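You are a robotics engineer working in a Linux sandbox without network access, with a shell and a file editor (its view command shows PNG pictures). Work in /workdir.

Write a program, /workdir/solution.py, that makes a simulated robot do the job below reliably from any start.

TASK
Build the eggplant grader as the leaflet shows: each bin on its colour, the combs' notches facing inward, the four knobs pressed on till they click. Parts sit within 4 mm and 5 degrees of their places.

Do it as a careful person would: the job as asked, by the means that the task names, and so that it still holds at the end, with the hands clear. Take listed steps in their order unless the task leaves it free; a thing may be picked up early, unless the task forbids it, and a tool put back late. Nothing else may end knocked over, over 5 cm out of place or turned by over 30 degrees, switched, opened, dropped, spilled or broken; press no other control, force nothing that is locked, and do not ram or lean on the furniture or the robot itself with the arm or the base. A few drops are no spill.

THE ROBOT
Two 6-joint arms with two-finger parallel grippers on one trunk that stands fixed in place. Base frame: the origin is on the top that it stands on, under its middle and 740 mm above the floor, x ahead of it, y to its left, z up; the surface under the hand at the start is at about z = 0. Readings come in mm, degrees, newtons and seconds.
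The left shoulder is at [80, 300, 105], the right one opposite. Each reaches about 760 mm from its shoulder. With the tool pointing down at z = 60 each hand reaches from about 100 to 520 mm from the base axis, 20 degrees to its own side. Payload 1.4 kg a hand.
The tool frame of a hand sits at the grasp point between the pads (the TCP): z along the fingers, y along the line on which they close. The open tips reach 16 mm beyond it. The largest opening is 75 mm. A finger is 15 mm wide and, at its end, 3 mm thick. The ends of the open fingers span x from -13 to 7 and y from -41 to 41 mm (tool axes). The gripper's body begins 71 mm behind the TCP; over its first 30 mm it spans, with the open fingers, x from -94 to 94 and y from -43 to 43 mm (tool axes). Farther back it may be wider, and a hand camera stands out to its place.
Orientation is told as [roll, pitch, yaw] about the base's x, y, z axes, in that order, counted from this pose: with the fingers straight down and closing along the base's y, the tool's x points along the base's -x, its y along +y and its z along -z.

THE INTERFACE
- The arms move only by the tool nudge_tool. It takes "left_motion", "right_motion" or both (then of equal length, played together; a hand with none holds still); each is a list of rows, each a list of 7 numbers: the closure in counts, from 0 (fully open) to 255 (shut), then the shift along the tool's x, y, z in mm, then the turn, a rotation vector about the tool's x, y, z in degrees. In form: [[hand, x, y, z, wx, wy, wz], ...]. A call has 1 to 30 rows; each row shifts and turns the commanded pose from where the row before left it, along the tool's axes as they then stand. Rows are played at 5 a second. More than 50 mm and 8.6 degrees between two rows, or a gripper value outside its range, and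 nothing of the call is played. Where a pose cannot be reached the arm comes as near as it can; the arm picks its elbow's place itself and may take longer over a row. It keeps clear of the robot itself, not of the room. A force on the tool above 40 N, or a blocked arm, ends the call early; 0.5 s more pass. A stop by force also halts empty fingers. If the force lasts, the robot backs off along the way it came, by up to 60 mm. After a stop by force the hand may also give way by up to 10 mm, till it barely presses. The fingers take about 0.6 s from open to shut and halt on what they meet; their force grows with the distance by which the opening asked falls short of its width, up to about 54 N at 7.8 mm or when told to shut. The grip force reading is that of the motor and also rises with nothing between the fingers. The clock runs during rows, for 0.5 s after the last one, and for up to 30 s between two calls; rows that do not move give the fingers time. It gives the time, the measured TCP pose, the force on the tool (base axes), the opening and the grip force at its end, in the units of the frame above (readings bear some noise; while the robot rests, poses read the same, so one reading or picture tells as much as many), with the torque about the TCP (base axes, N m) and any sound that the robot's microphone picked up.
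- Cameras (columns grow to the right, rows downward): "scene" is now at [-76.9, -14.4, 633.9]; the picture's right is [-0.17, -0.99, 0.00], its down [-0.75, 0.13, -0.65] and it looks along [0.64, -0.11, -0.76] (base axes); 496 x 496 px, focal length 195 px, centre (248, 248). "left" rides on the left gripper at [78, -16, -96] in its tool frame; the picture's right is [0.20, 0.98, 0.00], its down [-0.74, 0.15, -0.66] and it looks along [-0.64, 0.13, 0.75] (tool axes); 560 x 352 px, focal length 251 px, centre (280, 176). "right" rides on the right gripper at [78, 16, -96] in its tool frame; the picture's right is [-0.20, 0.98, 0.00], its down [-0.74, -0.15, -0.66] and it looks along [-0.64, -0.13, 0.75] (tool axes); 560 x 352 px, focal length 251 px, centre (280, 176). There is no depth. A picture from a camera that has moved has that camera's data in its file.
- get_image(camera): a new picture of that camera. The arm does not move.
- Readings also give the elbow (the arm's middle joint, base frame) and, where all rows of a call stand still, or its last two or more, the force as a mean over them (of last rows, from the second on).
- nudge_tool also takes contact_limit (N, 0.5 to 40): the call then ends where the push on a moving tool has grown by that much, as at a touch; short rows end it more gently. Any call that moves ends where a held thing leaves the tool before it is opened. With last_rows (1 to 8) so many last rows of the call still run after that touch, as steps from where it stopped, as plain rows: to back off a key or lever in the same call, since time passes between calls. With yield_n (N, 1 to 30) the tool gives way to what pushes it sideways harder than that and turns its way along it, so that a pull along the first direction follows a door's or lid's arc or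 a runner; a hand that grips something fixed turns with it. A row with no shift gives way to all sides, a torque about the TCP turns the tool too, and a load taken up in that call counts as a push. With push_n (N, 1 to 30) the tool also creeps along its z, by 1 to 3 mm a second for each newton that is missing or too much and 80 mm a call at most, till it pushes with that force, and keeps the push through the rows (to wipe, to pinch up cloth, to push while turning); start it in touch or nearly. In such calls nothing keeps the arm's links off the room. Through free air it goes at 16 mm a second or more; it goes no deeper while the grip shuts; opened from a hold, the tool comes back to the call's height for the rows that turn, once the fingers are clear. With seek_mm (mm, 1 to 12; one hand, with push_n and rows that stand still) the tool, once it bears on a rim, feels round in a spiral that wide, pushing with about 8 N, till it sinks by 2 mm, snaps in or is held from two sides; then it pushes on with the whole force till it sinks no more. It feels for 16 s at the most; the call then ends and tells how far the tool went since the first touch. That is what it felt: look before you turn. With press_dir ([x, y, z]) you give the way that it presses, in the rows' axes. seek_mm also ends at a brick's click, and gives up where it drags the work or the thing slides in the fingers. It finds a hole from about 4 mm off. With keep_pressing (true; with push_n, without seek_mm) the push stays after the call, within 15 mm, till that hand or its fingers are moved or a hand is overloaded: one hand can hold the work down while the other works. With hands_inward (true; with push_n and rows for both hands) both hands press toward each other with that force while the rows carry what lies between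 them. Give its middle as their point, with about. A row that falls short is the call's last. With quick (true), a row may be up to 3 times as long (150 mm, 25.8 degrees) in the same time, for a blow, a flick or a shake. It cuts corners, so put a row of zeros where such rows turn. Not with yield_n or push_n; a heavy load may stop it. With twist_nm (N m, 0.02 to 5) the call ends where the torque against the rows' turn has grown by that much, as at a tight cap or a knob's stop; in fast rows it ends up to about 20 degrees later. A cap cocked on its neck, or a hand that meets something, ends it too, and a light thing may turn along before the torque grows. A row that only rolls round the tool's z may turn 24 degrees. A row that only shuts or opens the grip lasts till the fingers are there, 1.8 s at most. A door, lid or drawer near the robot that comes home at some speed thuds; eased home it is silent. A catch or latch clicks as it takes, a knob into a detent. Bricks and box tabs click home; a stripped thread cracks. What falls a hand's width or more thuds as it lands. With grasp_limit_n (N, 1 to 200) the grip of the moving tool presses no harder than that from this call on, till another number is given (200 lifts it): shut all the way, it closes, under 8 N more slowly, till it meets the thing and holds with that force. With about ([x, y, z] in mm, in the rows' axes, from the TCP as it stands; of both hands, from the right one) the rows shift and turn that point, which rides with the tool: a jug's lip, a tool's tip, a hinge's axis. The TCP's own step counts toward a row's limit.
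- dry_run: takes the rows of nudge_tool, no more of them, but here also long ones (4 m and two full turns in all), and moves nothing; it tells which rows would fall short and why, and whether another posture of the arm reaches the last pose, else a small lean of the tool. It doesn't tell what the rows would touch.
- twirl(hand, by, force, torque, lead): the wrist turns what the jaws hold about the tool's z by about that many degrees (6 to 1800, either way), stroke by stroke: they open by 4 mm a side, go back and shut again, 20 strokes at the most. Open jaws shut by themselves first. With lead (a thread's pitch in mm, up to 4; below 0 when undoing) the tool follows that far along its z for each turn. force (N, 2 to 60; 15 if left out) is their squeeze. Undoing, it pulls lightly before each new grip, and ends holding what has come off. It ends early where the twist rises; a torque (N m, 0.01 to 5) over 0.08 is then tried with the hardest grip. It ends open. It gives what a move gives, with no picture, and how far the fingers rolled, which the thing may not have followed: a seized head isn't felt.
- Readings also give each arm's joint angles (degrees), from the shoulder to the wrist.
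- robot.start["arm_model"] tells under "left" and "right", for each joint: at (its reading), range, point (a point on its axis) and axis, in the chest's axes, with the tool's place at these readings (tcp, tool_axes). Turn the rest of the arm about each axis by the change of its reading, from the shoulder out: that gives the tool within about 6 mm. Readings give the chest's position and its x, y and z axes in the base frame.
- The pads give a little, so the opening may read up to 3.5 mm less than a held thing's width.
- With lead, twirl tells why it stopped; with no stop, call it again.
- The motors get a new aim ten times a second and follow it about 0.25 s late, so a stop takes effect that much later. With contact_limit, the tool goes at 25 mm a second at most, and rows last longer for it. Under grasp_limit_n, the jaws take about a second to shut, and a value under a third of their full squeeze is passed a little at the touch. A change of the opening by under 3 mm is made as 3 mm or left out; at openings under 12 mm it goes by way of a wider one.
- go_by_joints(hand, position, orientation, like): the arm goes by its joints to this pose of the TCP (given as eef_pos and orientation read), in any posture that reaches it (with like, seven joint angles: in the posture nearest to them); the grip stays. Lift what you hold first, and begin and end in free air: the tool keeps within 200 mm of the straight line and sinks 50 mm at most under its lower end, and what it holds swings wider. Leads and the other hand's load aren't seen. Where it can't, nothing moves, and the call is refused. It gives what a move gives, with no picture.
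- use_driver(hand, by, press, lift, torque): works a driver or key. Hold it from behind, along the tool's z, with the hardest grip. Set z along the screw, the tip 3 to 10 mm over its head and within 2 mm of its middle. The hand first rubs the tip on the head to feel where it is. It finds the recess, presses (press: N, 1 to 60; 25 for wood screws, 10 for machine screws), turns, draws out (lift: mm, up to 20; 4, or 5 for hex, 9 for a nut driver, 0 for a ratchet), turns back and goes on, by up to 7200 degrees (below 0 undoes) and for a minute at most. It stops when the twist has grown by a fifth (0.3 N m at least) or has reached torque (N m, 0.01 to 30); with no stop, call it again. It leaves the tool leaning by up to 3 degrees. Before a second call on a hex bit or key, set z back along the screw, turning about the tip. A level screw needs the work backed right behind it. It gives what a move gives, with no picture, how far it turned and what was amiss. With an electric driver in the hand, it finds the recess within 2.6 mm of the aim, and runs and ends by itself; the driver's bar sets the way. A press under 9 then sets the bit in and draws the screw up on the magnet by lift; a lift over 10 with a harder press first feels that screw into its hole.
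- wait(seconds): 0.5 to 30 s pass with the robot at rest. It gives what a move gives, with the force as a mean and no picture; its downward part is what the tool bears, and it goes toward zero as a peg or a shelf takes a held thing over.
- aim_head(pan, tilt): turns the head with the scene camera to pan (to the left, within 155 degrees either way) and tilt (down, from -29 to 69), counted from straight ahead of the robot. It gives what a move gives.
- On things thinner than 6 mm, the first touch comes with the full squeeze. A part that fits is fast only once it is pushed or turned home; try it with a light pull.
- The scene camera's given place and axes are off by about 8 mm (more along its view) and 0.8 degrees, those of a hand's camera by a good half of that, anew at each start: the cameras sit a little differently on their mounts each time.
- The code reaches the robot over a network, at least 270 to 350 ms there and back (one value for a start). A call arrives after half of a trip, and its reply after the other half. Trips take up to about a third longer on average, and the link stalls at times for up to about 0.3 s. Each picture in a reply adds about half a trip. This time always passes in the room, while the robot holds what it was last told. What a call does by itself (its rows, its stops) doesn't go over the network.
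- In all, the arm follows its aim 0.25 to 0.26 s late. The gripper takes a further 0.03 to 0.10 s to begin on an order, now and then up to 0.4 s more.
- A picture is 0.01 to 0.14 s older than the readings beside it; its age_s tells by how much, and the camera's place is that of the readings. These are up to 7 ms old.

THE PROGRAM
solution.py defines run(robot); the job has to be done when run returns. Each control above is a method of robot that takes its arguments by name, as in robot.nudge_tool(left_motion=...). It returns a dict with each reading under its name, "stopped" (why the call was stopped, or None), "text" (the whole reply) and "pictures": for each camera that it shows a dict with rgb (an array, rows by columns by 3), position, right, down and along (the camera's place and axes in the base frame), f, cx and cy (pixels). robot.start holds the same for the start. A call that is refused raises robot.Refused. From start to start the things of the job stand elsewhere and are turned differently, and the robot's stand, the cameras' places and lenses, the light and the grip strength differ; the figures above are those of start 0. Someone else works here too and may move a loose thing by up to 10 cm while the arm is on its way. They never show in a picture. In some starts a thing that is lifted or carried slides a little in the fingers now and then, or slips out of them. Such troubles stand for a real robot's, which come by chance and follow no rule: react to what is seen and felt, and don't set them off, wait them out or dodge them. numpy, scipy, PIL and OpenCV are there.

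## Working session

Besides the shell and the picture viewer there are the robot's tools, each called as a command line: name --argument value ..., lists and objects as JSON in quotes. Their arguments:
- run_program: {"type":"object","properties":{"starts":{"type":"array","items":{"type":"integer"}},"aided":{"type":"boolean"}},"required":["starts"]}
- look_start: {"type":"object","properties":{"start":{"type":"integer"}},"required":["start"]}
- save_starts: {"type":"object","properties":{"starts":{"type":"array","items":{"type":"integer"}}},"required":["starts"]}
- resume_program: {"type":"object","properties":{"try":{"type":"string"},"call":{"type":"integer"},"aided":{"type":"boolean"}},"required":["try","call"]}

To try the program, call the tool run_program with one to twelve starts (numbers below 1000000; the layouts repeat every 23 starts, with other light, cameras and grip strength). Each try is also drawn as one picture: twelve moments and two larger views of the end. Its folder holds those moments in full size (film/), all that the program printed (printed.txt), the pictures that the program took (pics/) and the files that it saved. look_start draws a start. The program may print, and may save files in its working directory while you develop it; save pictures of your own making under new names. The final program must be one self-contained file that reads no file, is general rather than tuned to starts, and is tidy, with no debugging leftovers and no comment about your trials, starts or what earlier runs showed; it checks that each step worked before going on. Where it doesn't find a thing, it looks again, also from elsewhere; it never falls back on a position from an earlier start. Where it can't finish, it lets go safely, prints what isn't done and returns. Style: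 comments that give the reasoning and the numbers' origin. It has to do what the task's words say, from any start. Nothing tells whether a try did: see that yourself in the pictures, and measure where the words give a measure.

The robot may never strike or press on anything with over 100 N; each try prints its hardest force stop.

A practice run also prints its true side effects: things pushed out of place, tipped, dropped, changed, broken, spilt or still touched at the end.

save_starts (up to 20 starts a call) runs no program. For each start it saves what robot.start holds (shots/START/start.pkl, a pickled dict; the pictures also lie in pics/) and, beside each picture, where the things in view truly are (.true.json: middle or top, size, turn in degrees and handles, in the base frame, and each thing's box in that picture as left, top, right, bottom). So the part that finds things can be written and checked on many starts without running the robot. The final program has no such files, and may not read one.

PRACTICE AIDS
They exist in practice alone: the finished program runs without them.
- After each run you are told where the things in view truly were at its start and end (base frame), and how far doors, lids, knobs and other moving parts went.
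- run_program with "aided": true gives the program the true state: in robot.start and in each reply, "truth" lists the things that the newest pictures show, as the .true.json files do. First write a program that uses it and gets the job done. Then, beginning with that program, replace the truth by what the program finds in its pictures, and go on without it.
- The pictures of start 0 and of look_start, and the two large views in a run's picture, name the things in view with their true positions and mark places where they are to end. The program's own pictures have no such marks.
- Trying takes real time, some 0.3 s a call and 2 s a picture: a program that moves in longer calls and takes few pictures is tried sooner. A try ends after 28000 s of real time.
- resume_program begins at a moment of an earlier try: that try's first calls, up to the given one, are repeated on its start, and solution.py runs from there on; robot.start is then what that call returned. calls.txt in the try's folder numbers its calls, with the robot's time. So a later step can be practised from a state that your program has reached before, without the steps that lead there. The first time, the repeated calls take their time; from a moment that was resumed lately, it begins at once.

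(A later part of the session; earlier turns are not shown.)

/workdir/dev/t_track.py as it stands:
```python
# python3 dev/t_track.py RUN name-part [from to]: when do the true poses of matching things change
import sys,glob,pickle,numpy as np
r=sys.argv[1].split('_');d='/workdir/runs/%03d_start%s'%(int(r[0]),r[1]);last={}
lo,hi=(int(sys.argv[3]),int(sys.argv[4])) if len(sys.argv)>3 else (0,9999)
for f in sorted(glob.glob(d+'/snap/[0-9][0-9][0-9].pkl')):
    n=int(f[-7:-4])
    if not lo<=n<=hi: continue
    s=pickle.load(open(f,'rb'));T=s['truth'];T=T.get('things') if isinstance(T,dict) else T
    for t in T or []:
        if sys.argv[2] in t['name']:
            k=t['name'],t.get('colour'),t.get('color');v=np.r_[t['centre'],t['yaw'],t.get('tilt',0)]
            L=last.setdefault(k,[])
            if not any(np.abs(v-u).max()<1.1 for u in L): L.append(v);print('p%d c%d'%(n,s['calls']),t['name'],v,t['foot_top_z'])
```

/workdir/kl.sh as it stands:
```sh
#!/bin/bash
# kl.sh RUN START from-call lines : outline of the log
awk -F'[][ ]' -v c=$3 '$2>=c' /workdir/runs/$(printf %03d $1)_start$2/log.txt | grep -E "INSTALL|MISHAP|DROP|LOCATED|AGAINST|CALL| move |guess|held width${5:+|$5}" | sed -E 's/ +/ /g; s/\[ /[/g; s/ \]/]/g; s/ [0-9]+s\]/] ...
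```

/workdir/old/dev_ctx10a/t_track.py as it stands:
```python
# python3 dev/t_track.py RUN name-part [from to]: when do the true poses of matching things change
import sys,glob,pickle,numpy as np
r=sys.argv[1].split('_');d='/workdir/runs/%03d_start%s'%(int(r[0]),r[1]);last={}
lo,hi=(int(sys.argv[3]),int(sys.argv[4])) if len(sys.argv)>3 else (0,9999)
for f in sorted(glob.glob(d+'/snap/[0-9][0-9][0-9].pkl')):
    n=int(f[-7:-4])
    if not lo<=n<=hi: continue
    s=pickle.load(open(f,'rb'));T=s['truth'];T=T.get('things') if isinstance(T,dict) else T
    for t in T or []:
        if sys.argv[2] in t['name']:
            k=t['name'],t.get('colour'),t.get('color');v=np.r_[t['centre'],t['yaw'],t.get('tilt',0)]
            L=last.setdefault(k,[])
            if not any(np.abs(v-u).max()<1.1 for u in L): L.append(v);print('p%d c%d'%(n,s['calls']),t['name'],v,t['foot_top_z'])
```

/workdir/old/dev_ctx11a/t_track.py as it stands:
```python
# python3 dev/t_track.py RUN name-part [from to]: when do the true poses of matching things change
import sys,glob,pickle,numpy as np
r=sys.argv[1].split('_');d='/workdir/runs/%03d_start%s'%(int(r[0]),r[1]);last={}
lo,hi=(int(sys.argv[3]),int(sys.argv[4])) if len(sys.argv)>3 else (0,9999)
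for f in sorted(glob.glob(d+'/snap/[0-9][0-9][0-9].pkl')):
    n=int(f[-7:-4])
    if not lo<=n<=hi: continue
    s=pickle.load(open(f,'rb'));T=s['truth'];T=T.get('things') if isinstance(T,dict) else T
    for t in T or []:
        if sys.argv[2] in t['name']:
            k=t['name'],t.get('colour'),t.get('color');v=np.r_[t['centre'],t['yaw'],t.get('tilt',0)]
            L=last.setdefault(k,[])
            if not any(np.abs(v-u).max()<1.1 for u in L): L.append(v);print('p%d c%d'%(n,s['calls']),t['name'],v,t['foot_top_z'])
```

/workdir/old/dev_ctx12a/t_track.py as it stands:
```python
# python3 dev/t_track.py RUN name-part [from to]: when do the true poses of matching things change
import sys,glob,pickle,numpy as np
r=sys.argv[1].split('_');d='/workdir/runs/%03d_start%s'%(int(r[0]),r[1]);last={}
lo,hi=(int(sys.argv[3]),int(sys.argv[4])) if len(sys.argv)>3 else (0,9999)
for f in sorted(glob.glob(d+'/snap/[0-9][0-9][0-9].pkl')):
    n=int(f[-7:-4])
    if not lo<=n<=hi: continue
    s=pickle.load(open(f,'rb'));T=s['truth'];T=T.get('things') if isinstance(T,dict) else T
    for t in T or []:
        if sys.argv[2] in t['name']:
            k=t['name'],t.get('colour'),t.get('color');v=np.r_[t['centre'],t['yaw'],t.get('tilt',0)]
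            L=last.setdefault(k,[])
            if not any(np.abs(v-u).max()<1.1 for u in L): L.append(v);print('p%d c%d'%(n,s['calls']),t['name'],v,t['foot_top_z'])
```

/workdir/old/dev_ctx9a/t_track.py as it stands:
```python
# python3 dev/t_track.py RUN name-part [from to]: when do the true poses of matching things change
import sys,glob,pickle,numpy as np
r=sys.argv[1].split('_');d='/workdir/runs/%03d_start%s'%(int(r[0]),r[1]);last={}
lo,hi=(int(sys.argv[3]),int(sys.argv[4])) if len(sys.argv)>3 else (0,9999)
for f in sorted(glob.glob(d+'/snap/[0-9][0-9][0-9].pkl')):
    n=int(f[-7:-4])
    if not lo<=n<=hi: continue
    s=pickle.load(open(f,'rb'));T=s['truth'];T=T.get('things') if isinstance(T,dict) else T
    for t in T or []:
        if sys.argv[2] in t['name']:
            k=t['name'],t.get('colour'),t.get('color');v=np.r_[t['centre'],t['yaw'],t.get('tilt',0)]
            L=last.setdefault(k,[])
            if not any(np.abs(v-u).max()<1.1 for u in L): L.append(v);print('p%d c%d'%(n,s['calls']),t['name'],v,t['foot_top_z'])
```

run_program --starts '[82,83,84,85,86,87,88,89,90,91,92,100]' --aided true

```text
start 82: the program ran to its end; ended at 1479 s after 710 calls; force stops 0; side effects: none; picture: runs/031_start82/film.png
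truly, at the start (base frame, mm): grader base middle [353.0, -108.0, 16.0], turned -84.0 degrees; size bin middle [248.0, -426.0, 20.0], turned -95.0 degrees; size bin middle [303.0, -338.0, 20.0], turned -94.0 degrees; size bin middle [220.0, -579.0, 20.0], turned -149.0 degrees; size bin middle [418.0, -425.0, 20.0], turned -87.0 degrees; tall comb middle [332.0, 170.0, 72.0], turned -81.0 degrees; keeper bar middle [228.0, 260.0, 7.0], turned -84.0 degrees; short comb middle [340.0, 117.0, 60.0], turned -81.0 degrees; keeper bar middle [285.0, 382.0, 7.0], turned 54.0 degrees; grading rod middle [523.0, 262.0, 18.0], turned 176.0 degrees; grading rod middle [554.0, 260.0, 18.0], turned 176.0 degrees; grading rod middle [585.0, 258.0, 18.0], turned 176.0 degrees; grading rod middle [616.0, 256.0, 18.0], turned 176.0 degrees; push knob middle [544.0, -423.0, 9.0], turned -110.0 degrees; push knob middle [386.0, -492.0, 9.0], turned 19.0 degrees; push knob middle [474.0, -530.0, 9.0], turned -129.0 degrees
truly, at the end (base frame, mm): grader base middle [353.0, -108.0, 16.0], turned -84.0 degrees; size bin middle [345.0, -18.0, 32.0], turned -85.0 degrees; size bin middle [351.0, -77.0, 32.0], turned -84.0 degrees; size bin middle [357.0, -138.0, 32.0], turned -84.0 degrees; size bin middle [363.0, -199.0, 32.0], turned -84.0 degrees; tall comb middle [340.0, 30.0, 76.0], turned -84.0 degrees; keeper bar middle [366.0, -246.0, 99.0], turned -85.0 degrees; short comb middle [367.0, -247.0, 64.0], turned -85.0 degrees; keeper bar middle [339.0, 29.0, 124.0], turned 96.0 degrees; grading rod middle [333.0, -111.0, 97.0], turned 174.0 degrees; grading rod middle [292.0, -116.0, 97.0], turned 4.0 degrees; grading rod middle [415.0, -104.0, 97.0], turned 41.0 degrees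; grading rod middle [373.0, -108.0, 97.0], turned 13.0 degrees; push knob middle [273.0, -255.0, 116.0], turned -75.0 degrees; push knob middle [433.0, 39.0, 141.0], turned 115.0 degrees; push knob middle [460.0, -238.0, 116.0], turned -94.0 degrees
DONE [] calls 710 pics 228 clicks 4 1776s

start 83: the program ran to its end; ended at 1583 s after 726 calls; force stops 0; side effects: none; picture: runs/031_start83/film.png
truly, at the start (base frame, mm): grader base middle [355.0, -102.0, 16.0], turned -90.0 degrees; size bin middle [224.0, -416.0, 20.0], turned -86.0 degrees; size bin middle [290.0, -325.0, 20.0], turned -83.0 degrees; size bin middle [186.0, -545.0, 20.0], turned 49.0 degrees; size bin middle [471.0, -458.0, 20.0], turned -86.0 degrees; tall comb middle [336.0, 156.0, 72.0], turned -90.0 degrees; keeper bar middle [241.0, 224.0, 7.0], turned -85.0 degrees; short comb middle [336.0, 102.0, 60.0], turned -90.0 degrees; keeper bar middle [338.0, 334.0, 7.0], turned 89.0 degrees; grading rod middle [506.0, 224.0, 18.0], turned -177.0 degrees; grading rod middle [537.0, 225.0, 18.0], turned -177.0 degrees; grading rod middle [568.0, 227.0, 18.0], turned -177.0 degrees; grading rod middle [598.0, 228.0, 18.0], turned -177.0 degrees; push knob middle [359.0, -427.0, 9.0], turned -29.0 degrees; push knob middle [419.0, -320.0, 9.0], turned 25.0 degrees; push knob middle [458.0, -382.0, 9.0], turned -70.0 degrees
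truly, at the end (base frame, mm): grader base middle [355.0, -102.0, 16.0], turned -90.0 degrees; size bin middle [356.0, -11.0, 32.0], turned -90.0 degrees; size bin middle [356.0, -72.0, 32.0], turned -90.0 degrees; size bin middle [355.0, -132.0, 32.0], turned 90.0 degrees; size bin middle [357.0, -194.0, 32.0], turned -90.0 degrees; tall comb middle [355.0, 37.0, 76.0], turned -90.0 degrees; keeper bar middle [354.0, -242.0, 99.0], turned -90.0 degrees; short comb middle [355.0, -241.0, 64.0], turned -90.0 degrees; keeper bar middle [355.0, 37.0, 124.0], turned 90.0 degrees; grading rod middle [375.0, -103.0, 97.0], turned 32.0 degrees; grading rod middle [335.0, -104.0, 97.0], turned 148.0 degrees; grading rod middle [294.0, -104.0, 97.0], turned 4.0 degrees; grading rod middle [417.0, -102.0, 97.0], turned 154.0 degrees; push knob middle [261.0, 37.0, 141.0], turned -72.0 degrees; push knob middle [261.0, -242.0, 116.0], turned 27.0 degrees; push knob middle [449.0, -241.0, 116.0], turned -53.0 degrees
the rod slipped out; trying anew
the keeper bar slipped out; trying anew
DONE [] calls 726 pics 232 clicks 4 1888s

start 84: the program ran to its end; ended at 2926 s after 1433 calls; force stops 0; side effects: none; picture: runs/031_start84/film.png
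truly, at the start (base frame, mm): grader base middle [392.0, -107.0, 16.0], turned -86.0 degrees; size bin middle [114.0, -478.0, 20.0], turned -38.0 degrees; size bin middle [278.0, -357.0, 20.0], turned -101.0 degrees; size bin middle [283.0, -512.0, 20.0], turned 27.0 degrees; size bin middle [496.0, -523.0, 20.0], turned -157.0 degrees; tall comb middle [222.0, 191.0, 72.0], turned -71.0 degrees; keeper bar middle [242.0, 283.0, 7.0], turned -84.0 degrees; short comb middle [239.0, 140.0, 60.0], turned -71.0 degrees; keeper bar middle [245.0, 409.0, 7.0], turned 112.0 degrees; grading rod middle [523.0, 265.0, 18.0], turned 157.0 degrees; grading rod middle [551.0, 253.0, 18.0], turned 157.0 degrees; grading rod middle [580.0, 241.0, 18.0], turned 157.0 degrees; grading rod middle [608.0, 229.0, 18.0], turned 157.0 degrees; push knob middle [453.0, -348.0, 9.0], turned -156.0 degrees; push knob middle [393.0, -413.0, 9.0], turned -135.0 degrees; push knob middle [626.0, -398.0, 9.0], turned -64.0 degrees
truly, at the end (base frame, mm): grader base middle [392.0, -107.0, 16.0], turned -86.0 degrees; size bin middle [387.0, -17.0, 32.0], turned -87.0 degrees; size bin middle [389.0, -77.0, 32.0], turned -87.0 degrees; size bin middle [394.0, -137.0, 32.0], turned 94.0 degrees; size bin middle [397.0, -197.0, 32.0], turned -86.0 degrees; tall comb middle [383.0, 32.0, 76.0], turned -86.0 degrees; keeper bar middle [400.0, -245.0, 99.0], turned 93.0 degrees; short comb middle [401.0, -246.0, 64.0], turned -87.0 degrees; keeper bar middle [383.0, 32.0, 124.0], turned 94.0 degrees; grading rod middle [372.0, -109.0, 97.0], turned 12.0 degrees; grading rod middle [331.0, -112.0, 97.0], turned 3.0 degrees; grading rod middle [413.0, -107.0, 97.0], turned 11.0 degrees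; grading rod middle [453.0, -104.0, 97.0], turned 12.0 degrees; push knob middle [290.0, 26.0, 141.0], turned -137.0 degrees; push knob middle [495.0, -240.0, 116.0], turned -149.0 degrees; push knob middle [307.0, -251.0, 116.0], turned 143.0 degrees
no way to take the knob to its place; trying anew
no way to take the knob to its place; trying anew
the yellow bin does not go into its place; trying anew
the yellow bin does not go into its place; trying anew
the yellow bin does not go into its place; trying anew
the yellow bin does not go into its place; trying anew
the yellow bin does not go into its place; trying anew
the yellow bin does not go into its place; trying anew
the yellow bin does not go into its place; trying anew
the yellow bin does not go into its place; trying anew
the yellow bin does not go into its place; trying anew
the yellow bin does not go into its place; trying anew
the yellow bin does not go into its place; trying anew
the yellow bin does not go into its place; trying anew
the keeper bar slipped out; trying anew
the keeper bar slipped out; trying anew
DONE [] calls 1433 pics 358 clicks 4 3413s

start 85: the program ran to its end; ended at 1394 s after 671 calls; force stops 0; side effects: none; picture: runs/031_start85/film.png
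truly, at the start (base frame, mm): grader base middle [355.0, -102.0, 16.0], turned -90.0 degrees; size bin middle [300.0, -426.0, 20.0], turned -90.0 degrees; size bin middle [262.0, -332.0, 20.0], turned -89.0 degrees; size bin middle [289.0, -558.0, 20.0], turned 149.0 degrees; size bin middle [529.0, -517.0, 20.0], turned -180.0 degrees; tall comb middle [340.0, 162.0, 72.0], turned -86.0 degrees; keeper bar middle [359.0, 224.0, 7.0], turned -93.0 degrees; short comb middle [344.0, 108.0, 60.0], turned -86.0 degrees; keeper bar middle [264.0, 353.0, 7.0], turned -36.0 degrees; grading rod middle [501.0, 226.0, 18.0], turned -179.0 degrees; grading rod middle [532.0, 226.0, 18.0], turned -179.0 degrees; grading rod middle [563.0, 226.0, 18.0], turned -179.0 degrees; grading rod middle [594.0, 227.0, 18.0], turned -179.0 degrees; push knob middle [397.0, -306.0, 9.0], turned -73.0 degrees; push knob middle [562.0, -405.0, 9.0], turned 8.0 degrees; push knob middle [492.0, -292.0, 9.0], turned -38.0 degrees
truly, at the end (base frame, mm): grader base middle [355.0, -102.0, 16.0], turned -90.0 degrees; size bin middle [356.0, -12.0, 32.0], turned -90.0 degrees; size bin middle [356.0, -72.0, 32.0], turned -90.0 degrees; size bin middle [355.0, -132.0, 32.0], turned -90.0 degrees; size bin middle [356.0, -193.0, 32.0], turned -90.0 degrees; tall comb middle [355.0, 37.0, 76.0], turned -90.0 degrees; keeper bar middle [354.0, 37.0, 124.0], turned -90.0 degrees; short comb middle [355.0, -241.0, 64.0], turned -90.0 degrees; keeper bar middle [355.0, -241.0, 99.0], turned 90.0 degrees; grading rod middle [334.0, -104.0, 97.0], turned 148.0 degrees; grading rod middle [416.0, -102.0, 97.0], turned 154.0 degrees; grading rod middle [293.0, -104.0, 97.0], turned 25.0 degrees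; grading rod middle [375.0, -102.0, 98.0], turned 172.0 degrees; push knob middle [449.0, -242.0, 116.0], turned -149.0 degrees; push knob middle [261.0, -241.0, 116.0], turned -52.0 degrees; push knob middle [449.0, 37.0, 141.0], turned -113.0 degrees
DONE [] calls 671 pics 212 clicks 4 1693s

start 86: the program ran to its end; ended at 1547 s after 722 calls; force stops 0; side effects: none; picture: runs/031_start86/film.png
truly, at the start (base frame, mm): grader base middle [354.0, -98.0, 16.0], turned -89.0 degrees; size bin middle [246.0, -459.0, 20.0], turned 93.0 degrees; size bin middle [276.0, -366.0, 20.0], turned -87.0 degrees; size bin middle [308.0, -585.0, 20.0], turned 118.0 degrees; size bin middle [536.0, -448.0, 20.0], turned -92.0 degrees; tall comb middle [265.0, 160.0, 72.0], turned -91.0 degrees; keeper bar middle [316.0, 373.0, 7.0], turned -93.0 degrees; short comb middle [264.0, 106.0, 60.0], turned -91.0 degrees; keeper bar middle [259.0, 319.0, 7.0], turned -86.0 degrees; grading rod middle [543.0, 215.0, 18.0], turned -154.0 degrees; grading rod middle [571.0, 228.0, 18.0], turned -154.0 degrees; grading rod middle [599.0, 242.0, 18.0], turned -154.0 degrees; grading rod middle [627.0, 255.0, 18.0], turned -154.0 degrees; push knob middle [428.0, -414.0, 9.0], turned -121.0 degrees; push knob middle [439.0, -339.0, 9.0], turned -135.0 degrees; push knob middle [481.0, -565.0, 9.0], turned -68.0 degrees
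truly, at the end (base frame, mm): grader base middle [354.0, -98.0, 16.0], turned -89.0 degrees; size bin middle [354.0, -6.0, 32.0], turned 90.0 degrees; size bin middle [354.0, -68.0, 32.0], turned -89.0 degrees; size bin middle [356.0, -128.0, 32.0], turned -89.0 degrees; size bin middle [355.0, -188.0, 32.0], turned -89.0 degrees; tall comb middle [353.0, 41.0, 76.0], turned -89.0 degrees; keeper bar middle [353.0, 40.0, 124.0], turned -89.0 degrees; short comb middle [356.0, -237.0, 64.0], turned -90.0 degrees; keeper bar middle [355.0, -237.0, 99.0], turned 91.0 degrees; grading rod middle [293.0, -100.0, 97.0], turned 26.0 degrees; grading rod middle [335.0, -100.0, 97.0], turned 168.0 degrees; grading rod middle [375.0, -98.0, 97.0], turned 33.0 degrees; grading rod middle [417.0, -99.0, 97.0], turned 156.0 degrees; push knob middle [447.0, 42.0, 141.0], turned -90.0 degrees; push knob middle [450.0, -236.0, 116.0], turned 179.0 degrees; push knob middle [262.0, -238.0, 116.0], turned -7.0 degrees
truly, parts that move: desk fan speed dial turns from 0 (shut) to 120 (open) degrees: 0 at the start, 0 to 0 on the way, 0 at the end
DONE [] calls 722 pics 230 clicks 4 1884s

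start 87: the program ran to its end; ended at 1544 s after 727 calls; force stops 0; side effects: none; picture: runs/031_start87/film.png
truly, at the start (base frame, mm): grader base middle [355.0, -102.0, 16.0], turned -90.0 degrees; size bin middle [270.0, -414.0, 20.0], turned -91.0 degrees; size bin middle [319.0, -311.0, 20.0], turned -90.0 degrees; size bin middle [266.0, -557.0, 20.0], turned 36.0 degrees; size bin middle [473.0, -525.0, 20.0], turned 150.0 degrees; tall comb middle [336.0, 166.0, 72.0], turned -94.0 degrees; keeper bar middle [106.0, 153.0, 7.0], turned -88.0 degrees; short comb middle [332.0, 112.0, 60.0], turned -94.0 degrees; keeper bar middle [256.0, 292.0, 7.0], turned -117.0 degrees; grading rod middle [527.0, 266.0, 18.0], turned 167.0 degrees; grading rod middle [557.0, 259.0, 18.0], turned 167.0 degrees; grading rod middle [587.0, 252.0, 18.0], turned 167.0 degrees; grading rod middle [617.0, 245.0, 18.0], turned 167.0 degrees; push knob middle [132.0, -198.0, 9.0], turned 158.0 degrees; push knob middle [424.0, -377.0, 9.0], turned 35.0 degrees; push knob middle [600.0, -432.0, 9.0], turned 118.0 degrees
truly, at the end (base frame, mm): grader base middle [355.0, -102.0, 16.0], turned -90.0 degrees; size bin middle [356.0, -11.0, 32.0], turned -90.0 degrees; size bin middle [355.0, -72.0, 32.0], turned -90.0 degrees; size bin middle [355.0, -131.0, 32.0], turned 90.0 degrees; size bin middle [354.0, -194.0, 32.0], turned -90.0 degrees; tall comb middle [355.0, 37.0, 76.0], turned -90.0 degrees; keeper bar middle [355.0, -241.0, 99.0], turned -90.0 degrees; short comb middle [355.0, -241.0, 64.0], turned -90.0 degrees; keeper bar middle [355.0, 36.0, 124.0], turned -90.0 degrees; grading rod middle [293.0, -104.0, 97.0], turned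 -1.0 degrees; grading rod middle [335.0, -103.0, 97.0], turned 3.0 degrees; grading rod middle [376.0, -103.0, 97.0], turned 13.0 degrees; grading rod middle [417.0, -101.0, 98.0], turned 12.0 degrees; push knob middle [449.0, -241.0, 116.0], turned -25.0 degrees; push knob middle [449.0, 37.0, 141.0], turned -68.0 degrees; push knob middle [261.0, -241.0, 116.0], turned -27.0 degrees
truly, parts that move: desk fan vanes turns from 0 (shut) to 180 (open) degrees: 0 at the start, 0 to 0 on the way, 0 at the end
DONE [] calls 727 pics 232 clicks 4 1800s

start 88: the program ran to its end; ended at 1565 s after 704 calls; force stops 0; side effects: none; picture: runs/031_start88/film.png
truly, at the start (base frame, mm): grader base middle [339.0, -81.0, 16.0], turned -90.0 degrees; size bin middle [244.0, -442.0, 20.0], turned -100.0 degrees; size bin middle [372.0, -342.0, 20.0], turned -101.0 degrees; size bin middle [411.0, -582.0, 20.0], turned -131.0 degrees; size bin middle [553.0, -451.0, 20.0], turned 96.0 degrees; tall comb middle [306.0, 183.0, 72.0], turned -92.0 degrees; keeper bar middle [336.0, 241.0, 7.0], turned -85.0 degrees; short comb middle [304.0, 129.0, 60.0], turned -92.0 degrees; keeper bar middle [344.0, 373.0, 7.0], turned 50.0 degrees; grading rod middle [484.0, 271.0, 18.0], turned -175.0 degrees; grading rod middle [514.0, 274.0, 18.0], turned -175.0 degrees; grading rod middle [545.0, 276.0, 18.0], turned -175.0 degrees; grading rod middle [576.0, 279.0, 18.0], turned -175.0 degrees; push knob middle [497.0, -189.0, 9.0], turned -148.0 degrees; push knob middle [382.0, -429.0, 9.0], turned 69.0 degrees; push knob middle [499.0, -85.0, 9.0], turned -51.0 degrees
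truly, at the end (base frame, mm): grader base middle [339.0, -81.0, 16.0], turned -90.0 degrees; size bin middle [339.0, 10.0, 32.0], turned -90.0 degrees; size bin middle [340.0, -50.0, 32.0], turned -89.0 degrees; size bin middle [341.0, -111.0, 32.0], turned -89.0 degrees; size bin middle [340.0, -174.0, 32.0], turned -90.0 degrees; tall comb middle [339.0, 58.0, 76.0], turned -90.0 degrees; keeper bar middle [341.0, -220.0, 99.0], turned 91.0 degrees; short comb middle [340.0, -220.0, 64.0], turned -89.0 degrees; keeper bar middle [339.0, 58.0, 124.0], turned 90.0 degrees; grading rod middle [278.0, -84.0, 97.0], turned 25.0 degrees; grading rod middle [319.0, -83.0, 97.0], turned 168.0 degrees; grading rod middle [400.0, -81.0, 97.0], turned 36.0 degrees; grading rod middle [359.0, -80.0, 98.0], turned 151.0 degrees; push knob middle [245.0, 57.0, 141.0], turned -40.0 degrees; push knob middle [434.0, -219.0, 116.0], turned 41.0 degrees; push knob middle [246.0, -221.0, 116.0], turned -139.0 degrees
DONE [] calls 704 pics 232 clicks 4 1842s

start 89: the program ran to its end; ended at 1506 s after 707 calls; force stops 0; side effects: none; picture: runs/031_start89/film.png
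truly, at the start (base frame, mm): grader base middle [355.0, -102.0, 16.0], turned -90.0 degrees; size bin middle [286.0, -410.0, 20.0], turned -97.0 degrees; size bin middle [362.0, -321.0, 20.0], turned -88.0 degrees; size bin middle [182.0, -565.0, 20.0], turned 68.0 degrees; size bin middle [560.0, -459.0, 20.0], turned 70.0 degrees; tall comb middle [299.0, 182.0, 72.0], turned -84.0 degrees; keeper bar middle [342.0, 247.0, 7.0], turned -87.0 degrees; short comb middle [305.0, 129.0, 60.0], turned -84.0 degrees; keeper bar middle [303.0, 372.0, 7.0], turned 35.0 degrees; grading rod middle [534.0, 276.0, 18.0], turned 157.0 degrees; grading rod middle [562.0, 264.0, 18.0], turned 157.0 degrees; grading rod middle [591.0, 252.0, 18.0], turned 157.0 degrees; grading rod middle [619.0, 239.0, 18.0], turned 157.0 degrees; push knob middle [509.0, -252.0, 9.0], turned 110.0 degrees; push knob middle [446.0, -520.0, 9.0], turned -61.0 degrees; push knob middle [142.0, -204.0, 9.0], turned -145.0 degrees
truly, at the end (base frame, mm): grader base middle [355.0, -102.0, 16.0], turned -90.0 degrees; size bin middle [357.0, -10.0, 32.0], turned -90.0 degrees; size bin middle [356.0, -72.0, 32.0], turned -90.0 degrees; size bin middle [355.0, -133.0, 32.0], turned -90.0 degrees; size bin middle [356.0, -192.0, 32.0], turned 90.0 degrees; tall comb middle [355.0, 37.0, 76.0], turned -90.0 degrees; keeper bar middle [356.0, 37.0, 124.0], turned -90.0 degrees; short comb middle [355.0, -241.0, 64.0], turned -90.0 degrees; keeper bar middle [355.0, -241.0, 99.0], turned -90.0 degrees; grading rod middle [416.0, -102.0, 97.0], turned 16.0 degrees; grading rod middle [375.0, -103.0, 97.0], turned 7.0 degrees; grading rod middle [292.0, -104.0, 97.0], turned -1.0 degrees; grading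 rod middle [333.0, -103.0, 97.0], turned 3.0 degrees; push knob middle [261.0, 37.0, 141.0], turned 35.0 degrees; push knob middle [261.0, -241.0, 116.0], turned 30.0 degrees; push knob middle [449.0, 37.0, 141.0], turned -37.0 degrees
DONE [] calls 707 pics 220 clicks 4 1736s

start 90: the program ran to its end; ended at 1938 s after 839 calls; force stops 0; side effects: none; picture: runs/031_start90/film.png
truly, at the start (base frame, mm): grader base middle [355.0, -102.0, 16.0], turned -90.0 degrees; size bin middle [269.0, -403.0, 20.0], turned -89.0 degrees; size bin middle [321.0, -318.0, 20.0], turned -91.0 degrees; size bin middle [385.0, -548.0, 20.0], turned 6.0 degrees; size bin middle [542.0, -491.0, 20.0], turned 71.0 degrees; tall comb middle [309.0, 208.0, 72.0], turned -91.0 degrees; keeper bar middle [229.0, 355.0, 7.0], turned -49.0 degrees; short comb middle [308.0, 154.0, 60.0], turned -91.0 degrees; keeper bar middle [387.0, 356.0, 7.0], turned 152.0 degrees; grading rod middle [536.0, 233.0, 18.0], turned -167.0 degrees; grading rod middle [567.0, 240.0, 18.0], turned -167.0 degrees; grading rod middle [597.0, 247.0, 18.0], turned -167.0 degrees; grading rod middle [627.0, 253.0, 18.0], turned -167.0 degrees; push knob middle [202.0, -79.0, 9.0], turned 47.0 degrees; push knob middle [517.0, -76.0, 9.0], turned -169.0 degrees; push knob middle [126.0, -127.0, 9.0], turned 97.0 degrees
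truly, at the end (base frame, mm): grader base middle [355.0, -102.0, 16.0], turned -90.0 degrees; size bin middle [354.0, -11.0, 32.0], turned -90.0 degrees; size bin middle [356.0, -71.0, 32.0], turned -90.0 degrees; size bin middle [355.0, -132.0, 32.0], turned 90.0 degrees; size bin middle [355.0, -194.0, 32.0], turned 90.0 degrees; tall comb middle [355.0, 37.0, 76.0], turned -90.0 degrees; keeper bar middle [356.0, -241.0, 99.0], turned 90.0 degrees; short comb middle [356.0, -241.0, 64.0], turned -90.0 degrees; keeper bar middle [355.0, 38.0, 124.0], turned 90.0 degrees; grading rod middle [377.0, -102.0, 97.0], turned 151.0 degrees; grading rod middle [336.0, -103.0, 97.0], turned 148.0 degrees; grading rod middle [417.0, -103.0, 97.0], turned -177.0 degrees; grading rod middle [293.0, -103.0, 97.0], turned 144.0 degrees; push knob middle [449.0, 37.0, 141.0], turned 142.0 degrees; push knob middle [262.0, -241.0, 116.0], turned -37.0 degrees; push knob middle [450.0, -241.0, 116.0], turned 100.0 degrees
the rod is not in its place
the rod is not in its place
DONE [] calls 839 pics 273 clicks 4 2292s

start 91: the program ran to its end; ended at 1523 s after 718 calls; force stops 0; side effects: none; picture: runs/031_start91/film.png
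truly, at the start (base frame, mm): grader base middle [328.0, -86.0, 16.0], turned -91.0 degrees; size bin middle [236.0, -415.0, 20.0], turned -78.0 degrees; size bin middle [256.0, -315.0, 20.0], turned -90.0 degrees; size bin middle [258.0, -566.0, 20.0], turned -25.0 degrees; size bin middle [561.0, -488.0, 20.0], turned 157.0 degrees; tall comb middle [322.0, 207.0, 72.0], turned -113.0 degrees; keeper bar middle [348.0, 390.0, 7.0], turned 100.0 degrees; short comb middle [300.0, 157.0, 60.0], turned -113.0 degrees; keeper bar middle [287.0, 309.0, 7.0], turned -102.0 degrees; grading rod middle [521.0, 242.0, 18.0], turned -164.0 degrees; grading rod middle [550.0, 251.0, 18.0], turned -164.0 degrees; grading rod middle [580.0, 259.0, 18.0], turned -164.0 degrees; grading rod middle [610.0, 268.0, 18.0], turned -164.0 degrees; push knob middle [471.0, -296.0, 9.0], turned 131.0 degrees; push knob middle [382.0, -395.0, 9.0], turned 6.0 degrees; push knob middle [377.0, -446.0, 9.0], turned 122.0 degrees
truly, at the end (base frame, mm): grader base middle [328.0, -86.0, 16.0], turned -91.0 degrees; size bin middle [332.0, 6.0, 32.0], turned -92.0 degrees; size bin middle [331.0, -55.0, 32.0], turned -91.0 degrees; size bin middle [328.0, -115.0, 32.0], turned 89.0 degrees; size bin middle [325.0, -179.0, 32.0], turned -92.0 degrees; tall comb middle [332.0, 54.0, 76.0], turned -91.0 degrees; keeper bar middle [332.0, 54.0, 124.0], turned 89.0 degrees; short comb middle [325.0, -225.0, 64.0], turned -91.0 degrees; keeper bar middle [325.0, -224.0, 99.0], turned 89.0 degrees; grading rod middle [308.0, -87.0, 97.0], turned 27.0 degrees; grading rod middle [266.0, -86.0, 97.0], turned 143.0 degrees; grading rod middle [348.0, -86.0, 97.0], turned 31.0 degrees; grading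 rod middle [390.0, -88.0, 97.0], turned 153.0 degrees; push knob middle [419.0, -227.0, 116.0], turned 116.0 degrees; push knob middle [231.0, -223.0, 116.0], turned -70.0 degrees; push knob middle [238.0, 56.0, 141.0], turned -179.0 degrees
DONE [] calls 718 pics 233 clicks 4 1770s

start 92: the program ran to its end; ended at 4996 s after 1500 calls; force stops 0; side effects: none; picture: runs/031_start92/film.png
truly, at the start (base frame, mm): grader base middle [340.0, -113.0, 16.0], turned -90.0 degrees; size bin middle [221.0, -436.0, 20.0], turned 83.0 degrees; size bin middle [313.0, -337.0, 20.0], turned -99.0 degrees; size bin middle [372.0, -554.0, 20.0], turned -86.0 degrees; size bin middle [535.0, -525.0, 20.0], turned 28.0 degrees; tall comb middle [294.0, 179.0, 72.0], turned -82.0 degrees; keeper bar middle [291.0, 252.0, 7.0], turned -93.0 degrees; short comb middle [302.0, 125.0, 60.0], turned -82.0 degrees; keeper bar middle [228.0, 321.0, 7.0], turned 79.0 degrees; grading rod middle [522.0, 238.0, 18.0], turned 176.0 degrees; grading rod middle [553.0, 236.0, 18.0], turned 176.0 degrees; grading rod middle [584.0, 234.0, 18.0], turned 176.0 degrees; grading rod middle [615.0, 232.0, 18.0], turned 176.0 degrees; push knob middle [490.0, -319.0, 9.0], turned 126.0 degrees; push knob middle [240.0, -563.0, 9.0], turned 131.0 degrees; push knob middle [489.0, -131.0, 9.0], turned 65.0 degrees
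truly, at the end (base frame, mm): grader base middle [340.0, -113.0, 16.0], turned -90.0 degrees; size bin middle [341.0, -22.0, 32.0], turned 90.0 degrees; size bin middle [340.0, -83.0, 32.0], turned -89.0 degrees; size bin middle [340.0, -145.0, 32.0], turned 91.0 degrees; size bin middle [340.0, -205.0, 32.0], turned 90.0 degrees; tall comb middle [339.0, 26.0, 76.0], turned -89.0 degrees; keeper bar middle [291.0, 252.0, 7.0], turned -93.0 degrees; short comb middle [202.0, 136.0, 26.0], turned -172.0 degrees; keeper bar middle [228.0, 321.0, 7.0], turned 79.0 degrees; grading rod middle [522.0, 238.0, 18.0], turned 176.0 degrees; grading rod middle [553.0, 236.0, 18.0], turned 176.0 degrees; grading rod middle [584.0, 234.0, 18.0], turned 176.0 degrees; grading rod middle [615.0, 232.0, 18.0], turned 176.0 degrees; push knob middle [490.0, -319.0, 9.0], turned 126.0 degrees; push knob middle [240.0, -563.0, 9.0], turned 131.0 degrees; push knob middle [489.0, -131.0, 9.0], turned 65.0 degrees
the white comb slipped out; trying anew
not found: white comb; trying anew
not found: white comb; trying anew
not found: white comb; trying anew
no way to take the white comb to its place; trying anew
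.nudge_tool(**{self.name + "_motion": rows[first:first + 30]}, **options)
  File "solution.py", line 3045, in call
    if DBG['calls'] > globals().get('CAP', 1500): raise RuntimeError('call cap')
                                                  ^^^^^^^^^^^^^^^^^^^^^^^^^^^^^^
RuntimeError: call cap

calls 1501 pics 468 clicks 0 3831s

start 100: the program ran to its end; ended at 1620 s after 753 calls; force stops 0; side effects: none; picture: runs/031_start100/film.png
truly, at the start (base frame, mm): grader base middle [305.0, -102.0, 16.0], turned -90.0 degrees; size bin middle [218.0, -404.0, 20.0], turned -87.0 degrees; size bin middle [249.0, -318.0, 20.0], turned -90.0 degrees; size bin middle [317.0, -588.0, 20.0], turned -3.0 degrees; size bin middle [498.0, -463.0, 20.0], turned -107.0 degrees; tall comb middle [276.0, 182.0, 72.0], turned -83.0 degrees; keeper bar middle [304.0, 251.0, 7.0], turned -84.0 degrees; short comb middle [283.0, 128.0, 60.0], turned -83.0 degrees; keeper bar middle [314.0, 366.0, 7.0], turned -78.0 degrees; grading rod middle [453.0, 220.0, 18.0], turned 180.0 degrees; grading rod middle [484.0, 220.0, 18.0], turned 180.0 degrees; grading rod middle [515.0, 220.0, 18.0], turned 180.0 degrees; grading rod middle [546.0, 220.0, 18.0], turned 180.0 degrees; push knob middle [369.0, -361.0, 9.0], turned 122.0 degrees; push knob middle [384.0, -419.0, 9.0], turned 86.0 degrees; push knob middle [409.0, -575.0, 9.0], turned 22.0 degrees
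truly, at the end (base frame, mm): grader base middle [305.0, -102.0, 16.0], turned -90.0 degrees; size bin middle [305.0, -10.0, 32.0], turned -90.0 degrees; size bin middle [305.0, -71.0, 32.0], turned -90.0 degrees; size bin middle [306.0, -132.0, 32.0], turned 90.0 degrees; size bin middle [306.0, -192.0, 32.0], turned 90.0 degrees; tall comb middle [305.0, 37.0, 76.0], turned -90.0 degrees; keeper bar middle [304.0, -241.0, 99.0], turned 90.0 degrees; short comb middle [305.0, -241.0, 64.0], turned -90.0 degrees; keeper bar middle [305.0, 37.0, 124.0], turned -90.0 degrees; grading rod middle [283.0, -104.0, 97.0], turned 29.0 degrees; grading rod middle [244.0, -104.0, 97.0], turned 144.0 degrees; grading rod middle [325.0, -103.0, 97.0], turned 32.0 degrees; grading rod middle [366.0, -101.0, 97.0], turned 154.0 degrees; push knob middle [211.0, 37.0, 141.0], turned 137.0 degrees; push knob middle [399.0, -241.0, 116.0], turned 70.0 degrees; push knob middle [399.0, 37.0, 141.0], turned 140.0 degrees
DONE [] calls 753 pics 239 clicks 4 1913s
```

```bash
cd /workdir
./kl.sh 31 84 55 60
```

```text
[60 p23] INSTALL knob [625.2 -403.7 -0.] -> [374.3 -469.7 -0.]
[60 p23] move None
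[60 p23] MISHAP no way to take the knob to its place
[65 p25] guess 0.53 [54 56] [628.6 -404.7 6.2] yaw -10 up [0. -0. 10.]
[68 p26] guess 0.55 [50 58 59] [627.6 -404.8 7.3] yaw 5 up [0. -0. 10.]
[70 p27] guess 0.54 [54 55 57 55] [628.4 -405. 6.8] yaw -11 up [0. -0. 10.]
[70 p27] LOCATED knob TRUE [306.6 213.1 9.] z[0.0, 19.0] tilt 0
[70 p27] INSTALL knob [628.8 -404.7 -2.7] -> [374.3 -469.7 -0.]
[70 p27] move None
[70 p27] MISHAP no way to take the knob to its place
[76 p29] guess 0.59 [60 66] [626.1 -403.1 16.1] yaw 148 up [-0. -0.1 10.]
[78 p30] guess 0.48 [49 67 37] [626.3 -404.6 14.8] yaw 33 up [-0. -0. 10.]
[80 p31] guess 0.46 [61 61 19 55] [626.4 -403.2 17.] yaw 2 up [0. -0. 10.]
[83 p32] guess 0.45 [58 66 24 44 47] [626.4 -403.2 15.] yaw 35 up [-0. -0. 10.]
[83 p32] LOCATED knob TRUE [306.6 213.1 9.] z[0.0, 19.0] tilt 0
[83 p32] INSTALL knob [625.2 -403. 3.9] -> [374.3 -469.7 -0.]
[83 p32] move right cost 4.7 direct lean 38 grasp [0. 0. 10.5] lean 38
[91 p34] held width 18.0 [0.2 0.3 -0.1 0. 0.2 0.3]
[107 p39] INSTALL yellow bin [112.7 -479.8 -0.] -> [387.6 -16. 11.9]
[107 p39] move right cost 0.1 direct lean 15 grasp [26.4 0. 30.] lean 15
[115 p41] held width 2.2 [0.1 0.6 -1.3 0. -0.2 -0.1]
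[384 p72] MISHAP the yellow bin does not go into its place
[407 p78] MISHAP the yellow bin does not go into its place
[425 p84] MISHAP the yellow bin does not go into its place
[455 p90] MISHAP the yellow bin does not go into its place
[487 p96] MISHAP the yellow bin does not go into its place
[504 p102] MISHAP the yellow bin does not go into its place
[527 p108] MISHAP the yellow bin does not go into its place
[546 p114] MISHAP the yellow bin does not go into its place
[587 p120] MISHAP the yellow bin does not go into its place
[632 p126] MISHAP the yellow bin does not go into its place
[677 p132] MISHAP the yellow bin does not go into its place
[722 p138] MISHAP the yellow bin does not go into its place
[756 p144] guess 0.55 [56 67] [222.3 -75.1 26.9] yaw -143 up [-1.4 0.5 9.9]
[758 p145] guess 0.49 [56 70 40] [222. -75.3 26.9] yaw -144 up [-1.7 0.3 9.8]
[761 p146] guess 0.50 [56 68 36 61] [222.6 -75.9 26.3] yaw -144 up [-1.5 0.3 9.9]
[761 p146] LOCATED yellow bin TRUE [-42.9 -169.4 26.] z[0.0, 53.0] tilt 6
[761 p146] INSTALL yellow bin [223.6 -73.5 8.3] -> [388.5 -16.2 12.]
[761 p146] move right cost 0.1 direct lean 13 grasp [-26.4 0. 30.] lean 15
[770 p148] held width 2.2 [-0.6 -0.3 -0.4 -0. -0.2 -0.]
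[788 p154] INSTALL orange bin [279. -358.1 -0.1] -> [392.1 -76.4 12.]
[788 p154] move right cost 0.1 direct lean 8 grasp [-26.4 0. 30.] lean 8
[796 p156] held width 2.2 [-0.5 -0.2 -0.2 -0.1 -0.1 -0.1]
[812 p162] INSTALL red bin [281.7 -513.2 0.] -> [395.4 -137.3 12.]
[812 p162] move right cost 0.1 direct lean 15 grasp [-26.4 0. 30.] lean 15
[820 p164] held width 2.2 [-0.4 0.2 -0.1 0.2 -0.1 -0.1]
[836 p170] INSTALL blue bin [496.3 -525.9 0.1] -> [398.5 -198.3 11.9]
[836 p170] move right cost 2.1 direct lean 8 grasp [-10. 73.8 30.] lean 8
[844 p172] held width 2.2 [-0.1 0.5 0.7 -0.1 -0.1 0.]
[865 p180] INSTALL green comb [224.2 193.3 8.5] -> [385.5 32. 12.1]
[865 p180] move left cost 0.5 direct lean 22 grasp [0. 0. 84.2] lean 22
[874 p182] held width 15.8 [-0.2 -0.7 -0.7 0.1 -0.1 -0.1]
[901 p192] INSTALL white comb [241.6 143.1 8.4] -> [400.6 -245.3 11.9]
[901 p192] move right cost 0.3 direct lean 23 grasp [0. 0. 59.6] lean 22
[913 p194] held width 15.8 [1. -0.5 1.6 -0. 0.2 -0.1]
[947 p207] INSTALL rod [555.8 253.9 17.7] -> [331.6 -110.5 97.4]
[947 p207] move left cost 1.2 direct lean 18 grasp [0. 0. 0.] lean 22
[956 p209] held width 8.7 [-0.9 -0.9 -0.7 0. -0.2 -0.1]
[985 p220] INSTALL rod [527.4 266.4 17.8] -> [372.7 -107.7 97.5]
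[985 p220] move left cost 0.5 direct lean 30 grasp [0. 0. 0.] lean 27
```

```bash
cd /workdir; ./kl.sh 31 92 170 30; python3 dev/t_track.py 31_92 "short comb" | head -20
```

```text
[189 p63] AGAINST right red bin TRUE [32. 0. 32.] z[12.0, 52.0] tilt 0
[193 p65] INSTALL green comb [282.5 178.8 8.4] -> [331.4 26.1 12.1]
[193 p65] move left cost 0.3 direct lean 22 grasp [0. 0. 84.2] lean 22
[202 p67] held width 16.0 [-0.7 -0.2 0.2 -0. -0. -0.1]
[227 p77] INSTALL white comb [291.7 126.1 8.3] -> [339.6 -251.9 11.7]
[227 p77] move right cost 0.6 direct lean 30 grasp [0. 10. 59.6] lean 30
[240 p79] held width 15.6 [0.6 -0.5 1.2 -0.1 0. 0.1]
[244 p80] CALL nudge_tool stopped in row 12 (right hand): the held thing left the tool; the commanded pose is now the measured one
[244 p80] MISHAP the white comb slipped out
[252 p82] guess 0.41 [60 37] [180.7 144.5 66.3] yaw 109 up [1.1 -1.6 9.8]
[254 p83] guess 0.37 [60 41 31] [181. 144.7 65.5] yaw 108 up [1.1 -1.5 9.8]
[257 p84] guess 0.25 [52 13 32 52] [198.7 106.1 51.3] yaw 105 up [-3.5 -1.5 9.2]
[260 p85] guess 0.23 [50 5 12 53 30] [196.6 95. 63.2] yaw 107 up [-1.3 -1.2 9.8]
[263 p86] guess 0.24 [28 15 25 24 34] [195.5 129.5 51.] yaw 87 up [0. 0. 10.]
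[266 p87] guess 0.23 [11 46 24 20 16] [200.7 89.5 52.] yaw 109 up [-0. -0. 10.]
[269 p88] guess 0.24 [33 32 25 13 31] [204.3 94.8 53.2] yaw 107 up [0.4 0.1 10.]
[272 p89] guess 0.22 [27 24 13 58 20] [208.9 102.2 66.6] yaw 114 up [-1.3 1.4 9.8]
[275 p90] guess 0.23 [23 27 32 20 35] [198.3 100.6 37.4] yaw 104 up [0. -0. 10.]
[277 p91] guess 0.22 [34 17 20 29 24] [204.3 209.4 49.1] yaw 88 up [-0. -0. 10.]
[280 p92] guess 0.23 [25 20 23 30 42] [194.7 123.4 30.9] yaw 91 up [0. 0. 10.]
[283 p93] guess 0.25 [20 8 35 27 40] [192.1 131.3 52.7] yaw 114 up [0. -0.1 10.]
[286 p94] guess 0.24 [16 21 41 28 19] [184.3 152.5 52.9] yaw 97 up [0. -0.1 10.]
[289 p95] guess 0.24 [34 26 41 17 10] [191.5 131.1 53.] yaw 113 up [0.1 -0.1 10.]
[292 p96] guess 0.27 [25 41 17 10 48] [191.3 131.1 52.6] yaw 113 up [-0. -0.1 10.]
[292 p96] NOT LOCATED white comb 
[588 p185] MISHAP not found: white comb
[593 p187] guess 0.26 [20 33] [288.6 394.5 52.] yaw 91 up [-0. 0. 10.]
[595 p188] guess 0.25 [14 27 37] [173.8 183.6 51.] yaw 87 up [-0. -0. 10.]
[598 p189] guess 0.23 [15 24 35 20] [174. 186.6 51.8] yaw 88 up [0. -0. 10.]
[602 p190] guess 0.23 [27 36 20 14] [172.5 188.8 52.5] yaw 85 up [0.1 -0.1 10.]
p1 c7 short comb [302. 125.  60. -82.   0.] [8.0, 112.0]
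p80 c242 short comb [301. 125.  86. -82.   1.] [34.0, 139.0]
p81 c250 short comb [ 202.  136.   26. -172.   92.] [-1.0, 54.0]
```

```bash
cd /workdir; awk -F'[][ ]' '$2>=115 && $2<=150' runs/031_start84/log.txt | sed -E 's/ +/ /g; s/\[ /[/g; s/ \]/]/g; s/ [0-9]+s\]/]/; s/True //' | cut -c1-150 | head -60
```

```text
[115 p41] held width 2.2 [0.1 0.6 -1.3 0. -0.2 -0.1]
[116 p41] go right err [0.4 -0.7 0.9 -0.1 -0.2 -0.4] F [0.3 0. -0.4] w 2.2
[117 p42] look right MISSED orangeb
[117 p42] route right 1 [393.1 -44.5 86.3]
[120 p43] look right leaflet base rodrest rod rod rod rod MISSED orangeb
[121 p43] go right err [-3.2 -0.6 -0.8 -0.3 0.3 -0.] F [0.1 1. 0.7] w 2.2
[122 p44] look right leaflet base rodrest rod rod rod rod MISSED orangeb
[123 p44] go right err [-0.6 -0.2 0.3 -0. 0. -0.] F [-0.3 0. -0.3] w 2.2
[124 p45] look right leaflet base rodrest rod rod rod rod MISSED orangeb
[124 p45] hover 0 aim [0. 0. 7.] is [-0.5 -0.8 7.5 -0.9 -0.8 7.6]
[125 p45] go right err [2.6 1.7 4.8 0.4 -0.9 -0.3] F [0.8 1.2 3.1] w 2.2
[126 p46] look right leaflet base rodrest rod rod rod rod MISSED orangeb
[126 p46] ENDS IN 0 [-2.3 3.6 4.9 -2.1 3.6 7.2]
[127 p46] go right err [0.3 0.1 0.4 0. -0.1 0.1] F [-1. -0.1 -0.6] w 2.2
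[128 p47] look right leaflet base rodrest rod rod rod rod MISSED orangeb
[128 p47] hover 0 aim [0. 0. 7.] is [0. -0.1 7.3 -0.4 -0.1 7.6]
[129 p47] go right err [2.7 1.8 4.8 0.5 -0.7 -0.4] F [-0.1 0.2 1.3] w 2.2
[130 p48] look right leaflet base rodrest rod rod rod rod MISSED orangeb
[130 p48] ENDS IN 1 [-5.1 6.7 0.8 0.2 6.2 11.6]
[131 p48] go right err [4. 0.3 2.8 0.5 -1. -0.6] F [-1.6 -1. 0.2] w 2.2
[132 p48] go right err [2.7 1.6 3.1 0.4 -0.9 -0.3] F [-0.5 -0.6 0.] w 2.2
[133 p48] go right err [3.1 0.5 2.8 0.5 -1. -0.1] F [0.4 0.5 1.8] w 2.2
[134 p48] go right err [2.1 1.3 3.4 0.3 -0.7 0.] F [0.1 -2.2 0.1] w 2.2
[135 p48] go right err [2.1 0.9 3. 0.5 -0.9 -0.] F [2. 1.1 2.9] w 2.2
[136 p48] go right err [2. 1.1 3.3 0.4 -0.7 -0.1] F [-0.6 -0.7 1.6] w 2.2
[137 p48] go right err [1.9 0.9 3.1 0.3 -0.7 0.] F [-0.7 -1.1 2.3] w 2.2
[138 p48] go right err [1.8 1.1 3.1 0.4 -0.7 -0.2] F [1.7 -0.4 3.2] w 2.2
[139 p48] go right err [2.3 0.2 3.2 0.3 -0.7 0.] F [1.5 1.1 3.2] w 2.2
[140 p48] go right err [1.9 1.2 3. 0.4 -0.7 -0.2] F [1.5 0.8 3.4] w 2.2
[141 p48] go right err [2. 0.7 3. 0.3 -0.7 0.] F [-0.4 -0.1 1.9] w 2.2
[142 p48] go right err [1.8 1.1 3. 0.5 -0.7 -0.2] F [-0.3 -0.1 3.] w 2.2
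[143 p48] go right err [1.9 0.9 3. 0.4 -0.7 -0.1] F [1.3 -0.2 3.4] w 2.2
[144 p48] go right err [1.9 0.9 3. 0.4 -0.7 -0.1] F [1.3 -0.1 3.] w 2.2
[144 p48] hover 0 aim [0. 0. 7.] is [-1.1 2.4 9.3 -1. 2.4 11.1]
[145 p48] go right err [1.6 1.2 8.5 0.7 -1.1 -0.] F [-0.3 -0.8 4.9] w 2.2
[146 p49] look right leaflet base rodrest rod rod rod rod MISSED orangeb
[146 p49] ENDS IN 0 [-0.4 4.2 8.3 0.4 4.2 11.7]
[147 p49] go right err [2.7 0.3 3. 0.5 -1. -0.1] F [-0.5 -0.4 2.1] w 2.2
[148 p49] go right err [2.4 0.7 3.4 0.4 -0.8 -0.2] F [1.7 0.2 3.] w 2.2
[149 p49] go right err [2.3 0.6 3.2 0.4 -0.7 -0.2] F [0.6 -0.9 2.5] w 2.2
[150 p49] go right err [2.2 0.5 3.2 0.4 -0.8 -0.2] F [0.8 0.6 3.6] w 2.2
```

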